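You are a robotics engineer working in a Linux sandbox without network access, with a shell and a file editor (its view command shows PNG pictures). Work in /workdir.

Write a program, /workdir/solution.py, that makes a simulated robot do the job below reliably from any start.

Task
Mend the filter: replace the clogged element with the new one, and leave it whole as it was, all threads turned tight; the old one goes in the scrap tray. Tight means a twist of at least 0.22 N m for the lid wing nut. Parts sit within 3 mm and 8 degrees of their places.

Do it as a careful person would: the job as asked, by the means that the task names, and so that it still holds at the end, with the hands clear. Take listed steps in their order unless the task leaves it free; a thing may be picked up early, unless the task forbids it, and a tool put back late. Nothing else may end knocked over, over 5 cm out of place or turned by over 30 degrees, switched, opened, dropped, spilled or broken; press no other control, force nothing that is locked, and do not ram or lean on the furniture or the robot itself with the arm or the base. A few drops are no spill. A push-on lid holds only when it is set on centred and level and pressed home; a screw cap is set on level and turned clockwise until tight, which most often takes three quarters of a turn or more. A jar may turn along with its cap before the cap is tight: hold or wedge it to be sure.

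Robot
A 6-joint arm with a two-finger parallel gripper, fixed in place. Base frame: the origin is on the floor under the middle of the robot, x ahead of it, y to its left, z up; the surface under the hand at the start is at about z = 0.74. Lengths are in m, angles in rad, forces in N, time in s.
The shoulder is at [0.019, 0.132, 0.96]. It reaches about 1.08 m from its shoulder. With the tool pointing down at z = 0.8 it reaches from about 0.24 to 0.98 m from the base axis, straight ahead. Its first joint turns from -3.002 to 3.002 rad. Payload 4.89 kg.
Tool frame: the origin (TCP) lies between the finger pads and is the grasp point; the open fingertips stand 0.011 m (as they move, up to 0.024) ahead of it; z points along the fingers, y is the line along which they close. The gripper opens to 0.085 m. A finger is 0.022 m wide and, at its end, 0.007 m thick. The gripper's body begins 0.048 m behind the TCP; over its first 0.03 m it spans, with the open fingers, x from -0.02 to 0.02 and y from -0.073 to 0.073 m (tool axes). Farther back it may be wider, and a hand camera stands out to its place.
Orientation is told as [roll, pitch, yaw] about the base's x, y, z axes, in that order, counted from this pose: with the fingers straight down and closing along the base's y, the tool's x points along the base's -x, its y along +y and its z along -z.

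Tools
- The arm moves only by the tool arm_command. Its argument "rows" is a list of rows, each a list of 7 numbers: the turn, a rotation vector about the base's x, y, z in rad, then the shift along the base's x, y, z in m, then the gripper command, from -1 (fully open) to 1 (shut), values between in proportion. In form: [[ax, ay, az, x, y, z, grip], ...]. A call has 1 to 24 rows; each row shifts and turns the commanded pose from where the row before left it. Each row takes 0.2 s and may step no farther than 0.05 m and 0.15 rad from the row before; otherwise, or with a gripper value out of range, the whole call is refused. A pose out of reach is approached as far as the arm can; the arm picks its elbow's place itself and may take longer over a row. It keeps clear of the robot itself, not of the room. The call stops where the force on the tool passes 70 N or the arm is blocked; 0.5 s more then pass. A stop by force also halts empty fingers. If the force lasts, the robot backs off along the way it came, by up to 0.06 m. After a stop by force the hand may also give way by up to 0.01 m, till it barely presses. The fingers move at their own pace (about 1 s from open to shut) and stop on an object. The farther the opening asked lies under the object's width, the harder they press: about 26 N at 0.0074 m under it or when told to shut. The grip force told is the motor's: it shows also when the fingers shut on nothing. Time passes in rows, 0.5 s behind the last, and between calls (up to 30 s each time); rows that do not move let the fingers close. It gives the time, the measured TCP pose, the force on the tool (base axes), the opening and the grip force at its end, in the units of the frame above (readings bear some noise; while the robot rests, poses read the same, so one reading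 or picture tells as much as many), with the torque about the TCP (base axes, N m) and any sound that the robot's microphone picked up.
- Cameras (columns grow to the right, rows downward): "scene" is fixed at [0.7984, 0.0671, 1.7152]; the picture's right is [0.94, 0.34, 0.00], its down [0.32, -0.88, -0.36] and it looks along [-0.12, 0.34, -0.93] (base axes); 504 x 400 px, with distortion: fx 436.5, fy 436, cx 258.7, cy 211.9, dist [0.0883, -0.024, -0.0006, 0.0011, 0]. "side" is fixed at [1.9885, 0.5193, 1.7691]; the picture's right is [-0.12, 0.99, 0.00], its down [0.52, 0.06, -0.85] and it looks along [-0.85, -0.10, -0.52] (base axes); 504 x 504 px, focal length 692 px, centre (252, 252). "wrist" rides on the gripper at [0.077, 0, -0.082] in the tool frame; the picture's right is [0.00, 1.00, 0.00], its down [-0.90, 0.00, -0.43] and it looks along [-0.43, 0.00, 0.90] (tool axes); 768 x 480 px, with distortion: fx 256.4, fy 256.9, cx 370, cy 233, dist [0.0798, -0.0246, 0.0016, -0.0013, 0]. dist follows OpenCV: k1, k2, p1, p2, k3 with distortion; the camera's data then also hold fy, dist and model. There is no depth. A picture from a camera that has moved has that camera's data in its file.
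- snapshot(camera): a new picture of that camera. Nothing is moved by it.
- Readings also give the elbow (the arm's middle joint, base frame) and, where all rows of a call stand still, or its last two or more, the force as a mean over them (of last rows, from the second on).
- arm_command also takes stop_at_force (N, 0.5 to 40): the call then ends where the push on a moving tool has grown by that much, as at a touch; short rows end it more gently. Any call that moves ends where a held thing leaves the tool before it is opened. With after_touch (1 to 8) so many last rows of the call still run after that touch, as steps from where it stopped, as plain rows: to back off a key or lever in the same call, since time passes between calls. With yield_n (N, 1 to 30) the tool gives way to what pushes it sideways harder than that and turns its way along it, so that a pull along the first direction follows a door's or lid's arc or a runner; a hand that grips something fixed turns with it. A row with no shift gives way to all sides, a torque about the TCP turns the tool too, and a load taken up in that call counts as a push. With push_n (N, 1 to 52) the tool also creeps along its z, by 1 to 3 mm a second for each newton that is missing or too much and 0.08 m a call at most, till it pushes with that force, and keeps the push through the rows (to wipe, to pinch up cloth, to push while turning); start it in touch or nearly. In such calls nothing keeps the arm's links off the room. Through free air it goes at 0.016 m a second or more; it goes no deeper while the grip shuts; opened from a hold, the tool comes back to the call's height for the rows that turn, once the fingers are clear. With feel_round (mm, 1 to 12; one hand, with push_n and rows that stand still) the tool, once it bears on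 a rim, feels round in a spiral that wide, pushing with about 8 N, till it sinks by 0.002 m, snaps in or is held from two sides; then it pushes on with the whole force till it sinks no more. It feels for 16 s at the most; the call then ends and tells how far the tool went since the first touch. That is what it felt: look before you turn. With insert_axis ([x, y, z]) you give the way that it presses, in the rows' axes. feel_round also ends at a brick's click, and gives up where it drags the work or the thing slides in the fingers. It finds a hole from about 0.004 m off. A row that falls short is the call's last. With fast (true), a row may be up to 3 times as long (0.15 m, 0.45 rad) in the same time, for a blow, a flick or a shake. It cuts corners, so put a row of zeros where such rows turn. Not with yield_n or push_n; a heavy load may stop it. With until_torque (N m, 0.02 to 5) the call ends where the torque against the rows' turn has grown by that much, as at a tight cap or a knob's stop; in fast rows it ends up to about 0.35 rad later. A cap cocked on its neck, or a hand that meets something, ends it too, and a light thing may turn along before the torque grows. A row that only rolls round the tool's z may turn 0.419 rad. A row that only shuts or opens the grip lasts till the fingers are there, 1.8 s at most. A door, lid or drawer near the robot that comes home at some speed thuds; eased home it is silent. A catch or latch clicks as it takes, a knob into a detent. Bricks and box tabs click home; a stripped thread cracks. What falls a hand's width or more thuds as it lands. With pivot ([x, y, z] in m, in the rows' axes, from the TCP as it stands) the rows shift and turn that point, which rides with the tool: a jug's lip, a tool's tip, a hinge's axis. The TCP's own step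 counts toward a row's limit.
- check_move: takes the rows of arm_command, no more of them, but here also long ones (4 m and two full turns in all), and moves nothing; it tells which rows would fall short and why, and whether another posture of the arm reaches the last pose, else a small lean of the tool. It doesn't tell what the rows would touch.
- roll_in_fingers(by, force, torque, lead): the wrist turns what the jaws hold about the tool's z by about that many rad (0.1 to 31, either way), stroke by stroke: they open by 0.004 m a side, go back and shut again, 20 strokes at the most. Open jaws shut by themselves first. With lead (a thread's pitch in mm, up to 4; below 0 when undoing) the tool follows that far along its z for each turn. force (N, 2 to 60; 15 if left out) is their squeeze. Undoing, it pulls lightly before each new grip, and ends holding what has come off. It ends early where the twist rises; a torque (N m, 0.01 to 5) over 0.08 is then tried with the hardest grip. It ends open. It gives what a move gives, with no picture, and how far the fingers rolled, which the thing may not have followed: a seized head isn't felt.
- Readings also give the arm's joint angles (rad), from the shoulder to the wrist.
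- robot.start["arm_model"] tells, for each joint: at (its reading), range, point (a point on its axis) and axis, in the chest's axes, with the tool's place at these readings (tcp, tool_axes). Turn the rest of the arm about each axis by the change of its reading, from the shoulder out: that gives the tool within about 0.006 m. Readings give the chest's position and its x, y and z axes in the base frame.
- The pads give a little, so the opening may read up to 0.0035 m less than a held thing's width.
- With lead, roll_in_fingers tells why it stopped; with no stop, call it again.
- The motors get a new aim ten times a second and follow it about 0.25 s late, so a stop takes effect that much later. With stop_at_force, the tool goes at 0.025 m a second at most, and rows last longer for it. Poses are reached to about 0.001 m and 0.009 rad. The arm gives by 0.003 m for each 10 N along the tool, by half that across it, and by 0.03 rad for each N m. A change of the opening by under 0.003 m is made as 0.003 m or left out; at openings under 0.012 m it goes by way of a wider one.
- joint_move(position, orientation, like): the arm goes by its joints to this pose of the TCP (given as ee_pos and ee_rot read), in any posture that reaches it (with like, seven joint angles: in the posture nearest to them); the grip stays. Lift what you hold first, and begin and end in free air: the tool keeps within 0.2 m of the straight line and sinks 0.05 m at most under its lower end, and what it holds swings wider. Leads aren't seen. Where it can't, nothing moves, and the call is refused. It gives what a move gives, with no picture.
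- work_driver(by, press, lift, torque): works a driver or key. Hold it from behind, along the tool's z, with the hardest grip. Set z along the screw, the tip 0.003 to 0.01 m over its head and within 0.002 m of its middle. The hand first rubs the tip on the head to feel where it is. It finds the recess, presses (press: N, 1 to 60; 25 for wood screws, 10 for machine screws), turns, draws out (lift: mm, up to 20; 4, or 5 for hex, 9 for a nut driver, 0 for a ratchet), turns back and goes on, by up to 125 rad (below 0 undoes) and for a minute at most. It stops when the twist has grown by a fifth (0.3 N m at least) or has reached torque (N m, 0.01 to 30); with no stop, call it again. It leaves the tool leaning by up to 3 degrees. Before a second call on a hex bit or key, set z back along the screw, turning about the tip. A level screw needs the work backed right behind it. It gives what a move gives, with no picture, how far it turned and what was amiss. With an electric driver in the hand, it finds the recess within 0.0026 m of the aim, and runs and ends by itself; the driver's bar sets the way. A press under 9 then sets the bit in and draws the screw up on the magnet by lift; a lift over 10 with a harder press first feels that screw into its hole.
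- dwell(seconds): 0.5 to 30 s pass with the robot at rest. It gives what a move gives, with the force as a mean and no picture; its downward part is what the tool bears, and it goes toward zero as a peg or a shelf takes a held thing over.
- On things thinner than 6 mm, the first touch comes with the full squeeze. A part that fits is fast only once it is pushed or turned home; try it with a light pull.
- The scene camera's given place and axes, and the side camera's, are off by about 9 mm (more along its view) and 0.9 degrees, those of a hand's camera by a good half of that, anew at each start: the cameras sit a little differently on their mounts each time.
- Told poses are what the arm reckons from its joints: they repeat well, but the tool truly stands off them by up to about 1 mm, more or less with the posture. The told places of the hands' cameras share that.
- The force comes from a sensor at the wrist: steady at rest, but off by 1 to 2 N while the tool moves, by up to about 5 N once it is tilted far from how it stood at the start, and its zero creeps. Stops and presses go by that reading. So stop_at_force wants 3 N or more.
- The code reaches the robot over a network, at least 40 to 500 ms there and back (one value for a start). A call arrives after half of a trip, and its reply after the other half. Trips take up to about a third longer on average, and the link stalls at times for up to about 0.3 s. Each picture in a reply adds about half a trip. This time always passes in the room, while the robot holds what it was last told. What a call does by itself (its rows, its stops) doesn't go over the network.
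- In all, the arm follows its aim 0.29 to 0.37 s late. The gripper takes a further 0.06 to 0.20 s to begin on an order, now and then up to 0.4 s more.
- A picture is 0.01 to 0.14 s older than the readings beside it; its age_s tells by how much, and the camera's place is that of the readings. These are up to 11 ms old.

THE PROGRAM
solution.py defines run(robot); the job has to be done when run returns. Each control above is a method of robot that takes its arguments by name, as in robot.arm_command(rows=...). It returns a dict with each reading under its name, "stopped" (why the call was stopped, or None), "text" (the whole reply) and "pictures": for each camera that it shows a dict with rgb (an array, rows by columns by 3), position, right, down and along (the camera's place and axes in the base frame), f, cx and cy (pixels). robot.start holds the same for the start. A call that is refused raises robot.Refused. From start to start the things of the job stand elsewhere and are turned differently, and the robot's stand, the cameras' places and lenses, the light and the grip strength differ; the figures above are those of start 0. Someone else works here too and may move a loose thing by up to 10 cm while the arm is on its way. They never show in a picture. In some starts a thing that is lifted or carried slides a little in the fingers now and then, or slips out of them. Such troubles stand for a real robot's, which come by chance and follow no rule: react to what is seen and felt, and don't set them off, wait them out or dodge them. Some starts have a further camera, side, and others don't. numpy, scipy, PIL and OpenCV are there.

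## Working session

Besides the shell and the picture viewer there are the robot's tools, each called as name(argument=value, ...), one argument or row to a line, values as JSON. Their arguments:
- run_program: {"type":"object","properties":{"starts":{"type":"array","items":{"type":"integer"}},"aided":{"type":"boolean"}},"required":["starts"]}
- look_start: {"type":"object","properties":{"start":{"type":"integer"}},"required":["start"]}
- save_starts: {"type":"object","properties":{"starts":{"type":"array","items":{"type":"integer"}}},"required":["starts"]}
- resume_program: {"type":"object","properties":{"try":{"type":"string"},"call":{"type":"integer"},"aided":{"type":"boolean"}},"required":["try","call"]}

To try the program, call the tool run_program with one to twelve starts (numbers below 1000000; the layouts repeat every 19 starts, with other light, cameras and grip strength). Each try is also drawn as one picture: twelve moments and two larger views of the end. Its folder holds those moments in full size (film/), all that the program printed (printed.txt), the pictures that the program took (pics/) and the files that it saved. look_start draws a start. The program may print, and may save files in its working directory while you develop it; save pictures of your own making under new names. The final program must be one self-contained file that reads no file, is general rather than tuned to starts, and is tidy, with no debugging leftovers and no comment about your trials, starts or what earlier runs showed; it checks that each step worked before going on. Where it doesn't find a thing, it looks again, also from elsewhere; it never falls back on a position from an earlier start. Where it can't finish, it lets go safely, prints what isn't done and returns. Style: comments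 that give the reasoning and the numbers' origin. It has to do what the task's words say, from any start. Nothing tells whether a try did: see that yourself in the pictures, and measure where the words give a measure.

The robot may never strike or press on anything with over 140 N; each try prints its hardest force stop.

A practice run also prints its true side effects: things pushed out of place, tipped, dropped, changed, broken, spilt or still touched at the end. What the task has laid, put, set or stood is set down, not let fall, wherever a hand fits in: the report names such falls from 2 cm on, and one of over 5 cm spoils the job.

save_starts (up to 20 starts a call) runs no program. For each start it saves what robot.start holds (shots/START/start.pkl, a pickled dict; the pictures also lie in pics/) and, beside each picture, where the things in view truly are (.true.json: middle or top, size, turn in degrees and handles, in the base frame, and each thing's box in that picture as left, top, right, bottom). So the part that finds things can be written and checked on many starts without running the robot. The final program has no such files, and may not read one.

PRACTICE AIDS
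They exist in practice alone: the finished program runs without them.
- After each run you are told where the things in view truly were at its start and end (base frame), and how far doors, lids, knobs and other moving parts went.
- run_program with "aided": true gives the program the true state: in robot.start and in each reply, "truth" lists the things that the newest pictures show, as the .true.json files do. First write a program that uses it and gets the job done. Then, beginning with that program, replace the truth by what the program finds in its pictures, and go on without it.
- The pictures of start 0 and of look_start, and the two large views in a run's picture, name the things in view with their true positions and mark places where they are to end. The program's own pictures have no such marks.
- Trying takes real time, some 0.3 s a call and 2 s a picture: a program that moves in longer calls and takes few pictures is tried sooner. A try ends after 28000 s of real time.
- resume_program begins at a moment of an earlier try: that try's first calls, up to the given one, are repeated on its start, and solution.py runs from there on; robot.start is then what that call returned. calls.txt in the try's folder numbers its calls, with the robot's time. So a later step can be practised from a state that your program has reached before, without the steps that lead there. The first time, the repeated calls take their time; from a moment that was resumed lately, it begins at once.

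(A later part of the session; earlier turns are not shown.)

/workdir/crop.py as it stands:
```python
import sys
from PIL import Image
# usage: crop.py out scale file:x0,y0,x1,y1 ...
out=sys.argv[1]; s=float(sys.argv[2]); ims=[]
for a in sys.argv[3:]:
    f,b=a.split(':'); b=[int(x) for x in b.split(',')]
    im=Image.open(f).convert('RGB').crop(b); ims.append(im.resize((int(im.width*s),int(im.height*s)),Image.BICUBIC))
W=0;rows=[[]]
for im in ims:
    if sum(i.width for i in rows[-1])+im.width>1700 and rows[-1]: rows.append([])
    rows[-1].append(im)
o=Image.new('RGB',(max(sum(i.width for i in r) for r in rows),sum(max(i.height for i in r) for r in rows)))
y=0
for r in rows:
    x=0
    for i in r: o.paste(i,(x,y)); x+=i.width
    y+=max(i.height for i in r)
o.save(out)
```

run_program(
  starts=[2,3,4,5],
  aided=true,
)

```text
start 2: the program ran to its end; ended at 713 s after 509 calls; force stops 0; side effects: none; picture: runs/012_start2/film.png
truly, at the start (base frame, m): new element middle [0.685, 0.487, 0.796], turned 68.0 degrees; filter lid middle [0.553, 0.397, 0.869], turned 45.0 degrees; lid wing nut middle [0.512, 0.356, 0.886], turned 45.0 degrees; lid wing nut middle [0.594, 0.439, 0.886], turned 45.0 degrees; scrap top [0.539, 0.185, 0.744], turned 45.0 degrees; scrap tray middle [0.539, 0.185, 0.757], turned 45.0 degrees
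truly, at the end (base frame, m): new element middle [0.555, 0.393, 0.808], turned -142.0 degrees; filter lid middle [0.555, 0.393, 0.869], turned 41.0 degrees; lid wing nut middle [0.512, 0.355, 0.886], turned -154.0 degrees; lid wing nut middle [0.599, 0.431, 0.886], turned 160.0 degrees; clogged element middle [0.539, 0.186, 0.8], turned 45.0 degrees; scrap top [0.539, 0.185, 0.744], turned 45.0 degrees; filter housing middle [0.553, 0.395, 0.815], turned 41.0 degrees; return filter leaflet middle [0.424, 0.604, 0.873], turned 51.0 degrees; scrap tray middle [0.539, 0.185, 0.757], turned 45.0 degrees
759, 0.768] 45.0 -> [0.805, 0.821, 0.768] 45.0 0
300 MOVED near:filter lid pump gasket [0.805, 0.821, 0.768] 45.0 -> [0.868, 0.759, 0.768] 45.0 0
300 MOVED near:filter lid pump gasket [0.868, 0.759, 0.768] 45.0 -> [0.805, 0.821, 0.768] 45.0 0
303 MOVED lifted:filter lid pump gasket [0.805, 0.821, 0.768] 45.0 -> [0.868, 0.759, 0.768] 45.0 0
303 hold lifted filter lid [ 1.3 -0.3  2.7] yaw 1 tilt 0 w 0.068 F [-0.4  0.6 -2.8]
305 hold over filter lid [ 1.3 -0.3  2.1] yaw 1 tilt 0 w 0.068 F [-0.1  0.1 -2.6]
307 hold low filter lid [1.  0.  2.6] yaw 1 tilt 0 w 0.068 F [-0.1  0.6 -2.5]
310 hold on filter lid [1.3 0.2 2.9] yaw 1 tilt 0 w 0.068 F [-1.2 -0.3 -2. ]
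325 hold lifted lid wing nut [  0.4   0.  -14.9] yaw 0 tilt 0 w 0.0167 F [-0.2 -0.1 -0.1]
327 hold over lid wing nut [ -0.1   0.3 -14.7] yaw 0 tilt 0 w 0.0167 F [-0.9  0.1  0.1]
329 hold low lid wing nut [ -0.    0.1 -14.6] yaw 0 tilt 0 w 0.0167 F [ 0.   0.6 -1. ]
332 hold on lid wing nut [  0.5   0.2 -15.3] yaw 0 tilt 0 w 0.0167 F [0.  0.4 1.5]
392 NOTE go ['stopped in row 3: the torque grew by the amount asked; the commanded pose is now the measured one']
392 seated after 8 -0.09239816339744822 [-0.04, -0.02, -0.02] stopped in row 3: the torque grew by the amount asked; the commanded pose is now the measured one
401 tight [0.13, 0.09, 0.01, 0.09, 0.21, 0.28, 0.27, 0.46] 0.28
415 hold lifted lid wing nut [ -0.1  -0.4 -14.6] yaw 0 tilt 1 w 0.0167 F [ 0.   0.5 -0.4]
416 NOTE go ['out of reach, approached as far as the arm can: row 22 (row 22: joint 6 at its end (1 is at the shoulder); short by 0.004 m and 0.122 rad)']
417 hold over lid wing nut [  1.6   0.1 -15.2] yaw -22 tilt 1 w 0.0167 F [-0.7  0.  -0.8]
419 hold low lid wing nut [  1.5  -1.2 -15.7] yaw -22 tilt 1 w 0.0167 F [-0.7  0.   0.1]
422 hold on lid wing nut [  1.8  -0.1 -14.8] yaw -22 tilt 1 w 0.0167 F [-0.9 -0.4  0.2]
459 MOVED at nut new element [0.552, 0.397, 0.808] -138.0 -> [0.555, 0.393, 0.808] -142.0 0
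459 MOVED at nut filter lid [0.552, 0.397, 0.869] 45.0 -> [0.555, 0.393, 0.869] 41.0 0
459 MOVED at nut filter housing [0.55, 0.399, 0.815] 45.0 -> [0.553, 0.395, 0.815] 41.0 0
489 NOTE go ['stopped in row 3: the torque grew by the amount asked; the commanded pose is now the measured one']
489 seated after 9 -0.5128055098076554 [-0.05, -0.11, -0.17] stopped in row 3: the torque grew by the amount asked; the commanded pose is now the measured one
504 tight [0.23, 0.33, 0.39, 0.3, 0.3, 0.24, 0.21, 0.15, 0.12, 0.08, 0.0, 0.16, 0.26, 0.46] 0.25

start 3: the program ran to its end; ended at 670 s after 502 calls; force stops 0; side effects: none; picture: runs/012_start3/film.png
truly, at the start (base frame, m): new element middle [0.678, 0.313, 0.796], turned 15.0 degrees; filter lid middle [0.553, 0.327, 0.869], turned 45.0 degrees; lid wing nut middle [0.512, 0.286, 0.886], turned 45.0 degrees; lid wing nut middle [0.594, 0.368, 0.886], turned 45.0 degrees; scrap top [0.539, 0.115, 0.744], turned 45.0 degrees; scrap tray middle [0.539, 0.115, 0.757], turned 45.0 degrees
truly, at the end (base frame, m): new element middle [0.553, 0.327, 0.808], turned -93.0 degrees; filter lid middle [0.552, 0.327, 0.869], turned 45.0 degrees; lid wing nut middle [0.512, 0.286, 0.886], turned -152.0 degrees; lid wing nut middle [0.594, 0.368, 0.886], turned 29.0 degrees; clogged element middle [0.538, 0.115, 0.8], turned 45.0 degrees; scrap top [0.539, 0.115, 0.744], turned 45.0 degrees; filter housing middle [0.55, 0.329, 0.815], turned 45.0 degrees; return filter leaflet middle [0.361, 0.513, 0.873], turned 29.0 degrees; scrap tray middle [0.539, 0.115, 0.757], turned 45.0 degrees
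8] 45.0 0
299 MOVED near:filter lid pump gasket [0.868, 0.688, 0.768] 45.0 -> [0.805, 0.75, 0.768] 45.0 0
302 MOVED lifted:filter lid pump gasket [0.805, 0.75, 0.768] 45.0 -> [0.868, 0.688, 0.768] 45.0 0
302 MOVED lifted:filter lid pump gasket [0.868, 0.688, 0.768] 45.0 -> [0.805, 0.75, 0.768] 45.0 0
302 hold lifted filter lid [-0.1  0.1  2.9] yaw 0 tilt 0 w 0.068 F [-0.1  0.1 -3.1]
304 hold over filter lid [0.  0.1 2.4] yaw 0 tilt 0 w 0.068 F [ 0.   0.3 -2.5]
306 hold low filter lid [-0.1  0.   2.6] yaw 0 tilt 0 w 0.068 F [-0.1 -0.1 -1.8]
308 hold on filter lid [ 0.  -0.1  2.8] yaw 0 tilt 0 w 0.068 F [ 0.4  0.  -2. ]
323 hold lifted lid wing nut [  0.    0.2 -14.9] yaw 0 tilt 0 w 0.0168 F [-0.2  0.2 -0.2]
325 hold over lid wing nut [ -0.1   1.1 -14.7] yaw 0 tilt 0 w 0.0168 F [ 0.   0.2 -0.1]
327 hold low lid wing nut [ -0.2   0.8 -15.2] yaw 0 tilt 0 w 0.0168 F [ 0.2 -0.3  0.2]
330 hold on lid wing nut [  0.1   0.2 -15.3] yaw 0 tilt 0 w 0.0168 F [-0.6  0.3  1.3]
390 NOTE go ['stopped in row 3: the torque grew by the amount asked; the commanded pose is now the measured one']
390 seated after 8 -0.4623981633974485 [-0.02, 0.02, -0.18] stopped in row 3: the torque grew by the amount asked; the commanded pose is now the measured one
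395 tight [0.24, 0.33, 0.4, 0.46] 0.22
400 MOVED seek:lid wing nut pump gasket [0.805, 0.75, 0.768] 45.0 -> [0.868, 0.688, 0.768] 45.0 0
403 MOVED near:lid wing nut pump gasket [0.868, 0.688, 0.768] 45.0 -> [0.805, 0.75, 0.768] 45.0 0
403 MOVED near:lid wing nut pump gasket [0.805, 0.75, 0.768] 45.0 -> [0.868, 0.688, 0.768] 45.0 0
406 MOVED near:lid wing nut pump gasket [0.868, 0.688, 0.768] 45.0 -> [0.805, 0.75, 0.768] 45.0 0
406 MOVED near:lid wing nut pump gasket [0.805, 0.75, 0.768] 45.0 -> [0.868, 0.688, 0.768] 45.0 0
409 MOVED lifted:lid wing nut pump gasket [0.868, 0.688, 0.768] 45.0 -> [0.805, 0.75, 0.768] 45.0 0
409 MOVED lifted:lid wing nut pump gasket [0.805, 0.75, 0.768] 45.0 -> [0.868, 0.688, 0.768] 45.0 0
409 hold lifted lid wing nut [ -0.5   0.4 -14.4] yaw 0 tilt 0 w 0.0168 F [-0.2 -0.3  0. ]
411 hold over lid wing nut [ -0.5   0.4 -14.7] yaw -1 tilt 0 w 0.0168 F [-0.2 -0.1  0. ]
413 hold low lid wing nut [ -0.6   0.1 -15.3] yaw -1 tilt 0 w 0.0168 F [-0.3 -0.2  0.8]
416 hold on lid wing nut [ -0.7   0.1 -14.3] yaw -1 tilt 1 w 0.0168 F [ 3.9  0.1 -2. ]
476 seated after 8 -3.141592653589793 [-0.02, 0.01, 0.18] None
497 tight [0.15, 0.12, 0.27, 0.3, 0.24, 0.21, 0.19, 0.15, 0.11, 0.07, 0.03, 0.08, 0.26, 0.38, 0.47] 0.29

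start 4: the program ran to its end; ended at 253 s after 186 calls; force stops 0; side effects: none; picture: runs/012_start4/film.png
truly, at the start (base frame, m): new element middle [0.638, 0.489, 0.796], turned -29.0 degrees; filter lid middle [0.694, 0.398, 0.869], turned 45.0 degrees; lid wing nut middle [0.653, 0.356, 0.886], turned 45.0 degrees; lid wing nut middle [0.735, 0.439, 0.886], turned 45.0 degrees; scrap top [0.68, 0.185, 0.744], turned 45.0 degrees
truly, at the end (base frame, m): new element middle [0.638, 0.489, 0.796], turned -29.0 degrees; filter lid middle [0.694, 0.398, 0.869], turned 45.0 degrees; lid wing nut middle [0.539, 0.327, 0.75], turned -139.0 degrees; lid wing nut middle [0.812, 0.244, 0.748], turned 154.0 degrees; scrap top [0.68, 0.185, 0.744], turned 45.0 degrees; filter housing middle [0.692, 0.4, 0.815], turned 45.0 degrees; scrap tray middle [0.68, 0.185, 0.757], turned 45.0 degrees
leaflet [-0.0354  0.2645  0.873 ] {'name': 'return filter leaflet', 'centre': [0.482, 0.56, 0.873], 'size': [0.42, 0.193, 0.265], 'yaw': 50.0, 'tilt': 0, 'foot_top_z': [0.74, 1.005]}
93 off after 9 [-0.16  0.57  0.13]
95 hold lifted lid wing nut [  0.3   0.3 -13. ] yaw -4 tilt 0 w 0.0168 F [-1.4  0.8 -0.1]
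97 hold over lid wing nut [  0.1  -0.1 -12.8] yaw -4 tilt 0 w 0.0168 F [-1.1  1.   0.6]
99 hold low lid wing nut [  0.4   0.4 -13.2] yaw -4 tilt 0 w 0.0168 F [0.1 0.9 1.2]
178 off after 9 [0.23 0.33 0.12]
180 hold lifted lid wing nut [ -0.1  -0.2 -14.7] yaw -6 tilt 0 w 0.0168 F [-0.9  0.5 -0.2]
181 NOTE go ['heard: thud', 'stopped in row 6: the held thing left the tool; the commanded pose is now the measured one']
182 hold over lid wing nut [ -26.3  -13.2 -201.8] yaw -71 tilt 90 w 0.0 F [0.1 0.1 0. ]
LOST lid wing nut
[{'name': 'lid wing nut', 'centre': [0.539, 0.327, 0.75], 'size': [0.04, 0.017, 0.021], 'yaw': -139.0, 'tilt': 0, 'foot_top_z': [0.74, 0.761]}, {'name': 'lid wing nut', 'centre': [0.812, 0.244, 0.748], 'size': [0.04, 0.017, 0.021], 'yaw': 154.0, 'tilt': 90, 'foot_top_z': [0.734, 0.762]}]

start 5: the program ran to its end; ended at 333 s after 264 calls; force stops 0; side effects: none; picture: runs/012_start5/film.png
truly, at the start (base frame, m): new element middle [0.815, 0.541, 0.796], turned 50.0 degrees; filter lid middle [0.659, 0.362, 0.869], turned 45.0 degrees; lid wing nut middle [0.618, 0.321, 0.886], turned 45.0 degrees; lid wing nut middle [0.7, 0.403, 0.886], turned 45.0 degrees; scrap top [0.645, 0.15, 0.744], turned 45.0 degrees; return filter leaflet middle [0.505, 0.474, 0.873], turned 46.0 degrees; filter housing middle [0.657, 0.364, 0.815], turned 45.0 degrees; scrap tray middle [0.645, 0.15, 0.757], turned 45.0 degrees
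truly, at the end (base frame, m): new element middle [0.815, 0.54, 0.796], turned 52.0 degrees; filter spring middle [0.758, 0.234, 0.746], turned 45.0 degrees; filter lid middle [0.701, 0.518, 0.769], turned 45.0 degrees; lid wing nut middle [0.504, 0.292, 0.75], turned -157.0 degrees; lid wing nut middle [0.813, 0.292, 0.75], turned -157.0 degrees; clogged element middle [0.645, 0.15, 0.8], turned 45.0 degrees; scrap top [0.645, 0.15, 0.744], turned 45.0 degrees; filter housing middle [0.657, 0.364, 0.815], turned 45.0 degrees; pump gasket middle [0.974, 0.723, 0.768], turned 45.0 degrees; return filter leaflet middle [0.49, 0.488, 0.873], turned 48.0 degrees; pump gasket middle [0.911, 0.786, 0.768], turned 45.0 degrees; pump parts board middle [0.88, 0.817, 0.753], turned 45.0 degrees; gear housing middle [0.849, 0.848, 0.767], turned 45.0 degrees; pump cover middle [0.787, 0.91, 0.765], turned 45.0 degrees; scrap tray middle [0.645, 0.15, 0.757], turned 45.0 degrees
.2 -55.9] yaw 0 tilt 0 w 0.0492 F [ 0.4  0.5 -1.4]
250 NOTE go ['out of reach, approached as far as the arm can: row 12 (row 12: joint 3 at its end (1 is at the shoulder); short by 0.008 m and 0.0 rad)']
251 MOVED seek:new element pump gasket [0.974, 0.723, 0.768] 45.0 -> [0.911, 0.786, 0.768] 45.0 0
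254 MOVED near:new element pump gasket [0.911, 0.786, 0.768] 45.0 -> [0.974, 0.723, 0.768] 45.0 0
254 MOVED near:new element pump gasket [0.974, 0.723, 0.768] 45.0 -> [0.911, 0.786, 0.768] 45.0 0
255 NOTE go ['out of reach, approached as far as the arm can: row 1 (row 1: joint 3 at its end (1 is at the shoulder); short by 0.006 m and 0.0 rad)', 'the upper arm leant on something, up to 49 N', 'hardest press of base, trunk or arm so far: 49 N']
256 NOTE go ['the upper arm leant on something, up to 46 N', 'hardest press of base, trunk or arm so far: 49 N']
257 MOVED near:new element pump gasket [0.911, 0.786, 0.768] 45.0 -> [0.974, 0.723, 0.768] 45.0 0
257 MOVED near:new element pump gasket [0.974, 0.723, 0.768] 45.0 -> [0.911, 0.786, 0.768] 45.0 0
257 MOVED near:new element return filter leaflet [0.492, 0.483, 0.873] 49.0 -> [0.491, 0.487, 0.873] 48.0 0
258 NOTE grip ['hardest press of base, trunk or arm so far: 49 N']
259 NOTE go ['out of reach, approached as far as the arm can: row 4 (row 4: joint 3 at its end (1 is at the shoulder); short by 0.025 m and 0.0 rad)', 'the upper arm leant on something, up to 11 N', 'hardest press of base, trunk or arm so far: 49 N']
260 MOVED lifted:new element pump gasket [0.911, 0.786, 0.768] 45.0 -> [0.974, 0.723, 0.768] 45.0 0
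260 MOVED lifted:new element pump gasket [0.974, 0.723, 0.768] 45.0 -> [0.911, 0.786, 0.768] 45.0 0
260 hold lifted new element [  26.4    5.6 -128.9] yaw 2 tilt 0 w 0.0 F [0.2 0.8 0.4]
LOST new element
261 NOTE go ['the upper arm leant on something, up to 12 N', 'hardest press of base, trunk or arm so far: 49 N']
262 NOTE grip ['the upper arm leant on something, up to 11 N', 'hardest press of base, trunk or arm so far: 49 N']
263 MOVED lost pump gasket [0.911, 0.786, 0.768] 45.0 -> [0.974, 0.723, 0.768] 45.0 0
263 MOVED lost pump gasket [0.974, 0.723, 0.768] 45.0 -> [0.911, 0.786, 0.768] 45.0 0
264 MOVED lost pump gasket [0.911, 0.786, 0.768] 45.0 -> [0.974, 0.723, 0.768] 45.0 0
264 MOVED lost pump gasket [0.974, 0.723, 0.768] 45.0 -> [0.911, 0.786, 0.768] 45.0 0
[{'name': 'new element', 'centre': [0.815, 0.54, 0.796], 'size': [0.05, 0.049, 0.112], 'yaw': 52.0, 'tilt': 0, 'foot_top_z': [0.74, 0.852]}]
```

```bash
cd /workdir; for s in 2 3 5; do echo == $s; grep -v gasket runs/012_start$s/printed.txt | grep -E "hold (over|on)|MOVED|leaflet" | cut -c1-110 | head -24; done; python3 crop.py c.png 1 $(for s in 1 4; do for f in $(ls runs/01[12]_start$s/pics/*_wrist.png | tail -1); do echo $f:0,0,768,480; done; done) $(for f in $(ls runs/012_start5/pics/*_wrist.png | sed -n '2p;3p;5p;7p'); do echo $f:0,0,768,480; done)
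```

```text
== 2
leaflet [0.0552 0.2376 0.873 ] {'name': 'return filter leaflet', 'centre': [0.424, 0.604, 0.873], 'size': [0.4
97 hold over lid wing nut [ -1.1   0.1 -14. ] yaw -10 tilt 0 w 0.0167 F [-0.5 -0.8 -0.2]
182 hold over lid wing nut [ -1.1   0.5 -14.1] yaw -10 tilt 0 w 0.0167 F [-0.1  0.9  0.5]
202 hold over filter lid [ 0.  -0.3  2.3] yaw 0 tilt 0 w 0.068 F [-0.8  0.7 -2.4]
222 hold over filter spring [ -0.1  -0.6 -19.8] yaw 0 tilt 0 w 0.0207 F [-0.1  0.6 -0.1]
242 hold over clogged element [ -0.1   0.8 -57. ] yaw 0 tilt 0 w 0.0493 F [ 0.   1.6 -1.8]
262 hold over new element [ -1.7   0.6 -55.9] yaw -3 tilt 1 w 0.0493 F [-0.3  0.9 -1.1]
267 hold on new element [ -2.2   0.4 -56.6] yaw -3 tilt 1 w 0.0493 F [-0.7  0.9  0.6]
284 hold over filter spring [ -0.1  -0.1 -17.8] yaw 8 tilt 0 w 0.0218 F [-0.3  0.6 -0.2]
288 hold on filter spring [ -0.3   0.1 -18.7] yaw 7 tilt 0 w 0.0218 F [-0.8  0.7  0.5]
305 hold over filter lid [ 1.3 -0.3  2.1] yaw 1 tilt 0 w 0.068 F [-0.1  0.1 -2.6]
310 hold on filter lid [1.3 0.2 2.9] yaw 1 tilt 0 w 0.068 F [-1.2 -0.3 -2. ]
327 hold over lid wing nut [ -0.1   0.3 -14.7] yaw 0 tilt 0 w 0.0167 F [-0.9  0.1  0.1]
332 hold on lid wing nut [  0.5   0.2 -15.3] yaw 0 tilt 0 w 0.0167 F [0.  0.4 1.5]
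417 hold over lid wing nut [  1.6   0.1 -15.2] yaw -22 tilt 1 w 0.0167 F [-0.7  0.  -0.8]
422 hold on lid wing nut [  1.8  -0.1 -14.8] yaw -22 tilt 1 w 0.0167 F [-0.9 -0.4  0.2]
459 MOVED at nut new element [0.552, 0.397, 0.808] -138.0 -> [0.555, 0.393, 0.808] -142.0 0
459 MOVED at nut filter lid [0.552, 0.397, 0.869] 45.0 -> [0.555, 0.393, 0.869] 41.0 0
459 MOVED at nut filter housing [0.55, 0.399, 0.815] 45.0 -> [0.553, 0.395, 0.815] 41.0 0
== 3
leaflet [-0.0042  0.2673  0.873 ] {'name': 'return filter leaflet', 'centre': [0.361, 0.513, 0.873], 'size': [
97 hold over lid wing nut [  0.6   0.1 -14.1] yaw -5 tilt 0 w 0.0168 F [ 0.3  0.  -0.1]
182 hold over lid wing nut [  0.1   0.3 -15. ] yaw -8 tilt 0 w 0.0168 F [ 0.2 -0.2  0.1]
202 hold over filter lid [-1.4  0.1  2.9] yaw 0 tilt 0 w 0.068 F [-0.2  0.  -2.9]
222 hold over filter spring [  0.3   0.1 -18.3] yaw 0 tilt 0 w 0.0209 F [ 0.  -0.2  0.3]
242 hold over clogged element [ -0.6   0.6 -55.3] yaw 0 tilt 0 w 0.0491 F [ 0.1  0.4 -1.2]
262 hold over new element [ -0.4   0.6 -56.4] yaw 42 tilt 0 w 0.05 F [ 0.1 -0.1 -0.8]
266 hold on new element [ -0.3   0.3 -56.5] yaw 42 tilt 0 w 0.05 F [ 0.4 -0.4  1.2]
283 hold over filter spring [ -0.5   0.1 -18.7] yaw -6 tilt 0 w 0.0216 F [ 0.2 -0.5  0.2]
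287 hold on filter spring [ -0.6   0.6 -18.1] yaw -6 tilt 0 w 0.0216 F [-0.3  0.   1.7]
304 hold over filter lid [0.  0.1 2.4] yaw 0 tilt 0 w 0.068 F [ 0.   0.3 -2.5]
308 hold on filter lid [ 0.  -0.1  2.8] yaw 0 tilt 0 w 0.068 F [ 0.4  0.  -2. ]
325 hold over lid wing nut [ -0.1   1.1 -14.7] yaw 0 tilt 0 w 0.0168 F [ 0.   0.2 -0.1]
330 hold on lid wing nut [  0.1   0.2 -15.3] yaw 0 tilt 0 w 0.0168 F [-0.6  0.3  1.3]
411 hold over lid wing nut [ -0.5   0.4 -14.7] yaw -1 tilt 0 w 0.0168 F [-0.2 -0.1  0. ]
416 hold on lid wing nut [ -0.7   0.1 -14.3] yaw -1 tilt 1 w 0.0168 F [ 3.9  0.1 -2. ]
== 5
leaflet [-0.0297  0.1881  0.873 ] {'name': 'return filter leaflet', 'centre': [0.505, 0.474, 0.873], 'size': [
97 hold over lid wing nut [  0.1  -0.5 -13.8] yaw -22 tilt 0 w 0.0156 F [ 0.4  0.  -0.1]
182 hold over lid wing nut [ -0.3   0.4 -14.9] yaw -21 tilt 0 w 0.0156 F [ 0.3  0.3 -0.1]
202 hold over filter lid [-0.3 -0.3  2.7] yaw 0 tilt 0 w 0.0679 F [ 0.2  0.3 -2.8]
204 MOVED low:filter lid return filter leaflet [0.505, 0.474, 0.873] 46.0 -> [0.496, 0.481, 0.873] 48.0 0
207 MOVED released:filter lid return filter leaflet [0.496, 0.481, 0.873] 48.0 -> [0.492, 0.483, 0.873] 49.0 0
222 hold over filter spring [ -0.6  -0.1 -18.9] yaw 0 tilt 0 w 0.0208 F [0.3 0.6 0.1]
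242 hold over clogged element [ -0.   -0.1 -55.7] yaw 0 tilt 0 w 0.0492 F [ 0.6  0.6 -1.2]
257 MOVED near:new element return filter leaflet [0.492, 0.483, 0.873] 49.0 -> [0.491, 0.487, 0.873] 48.0 0
```

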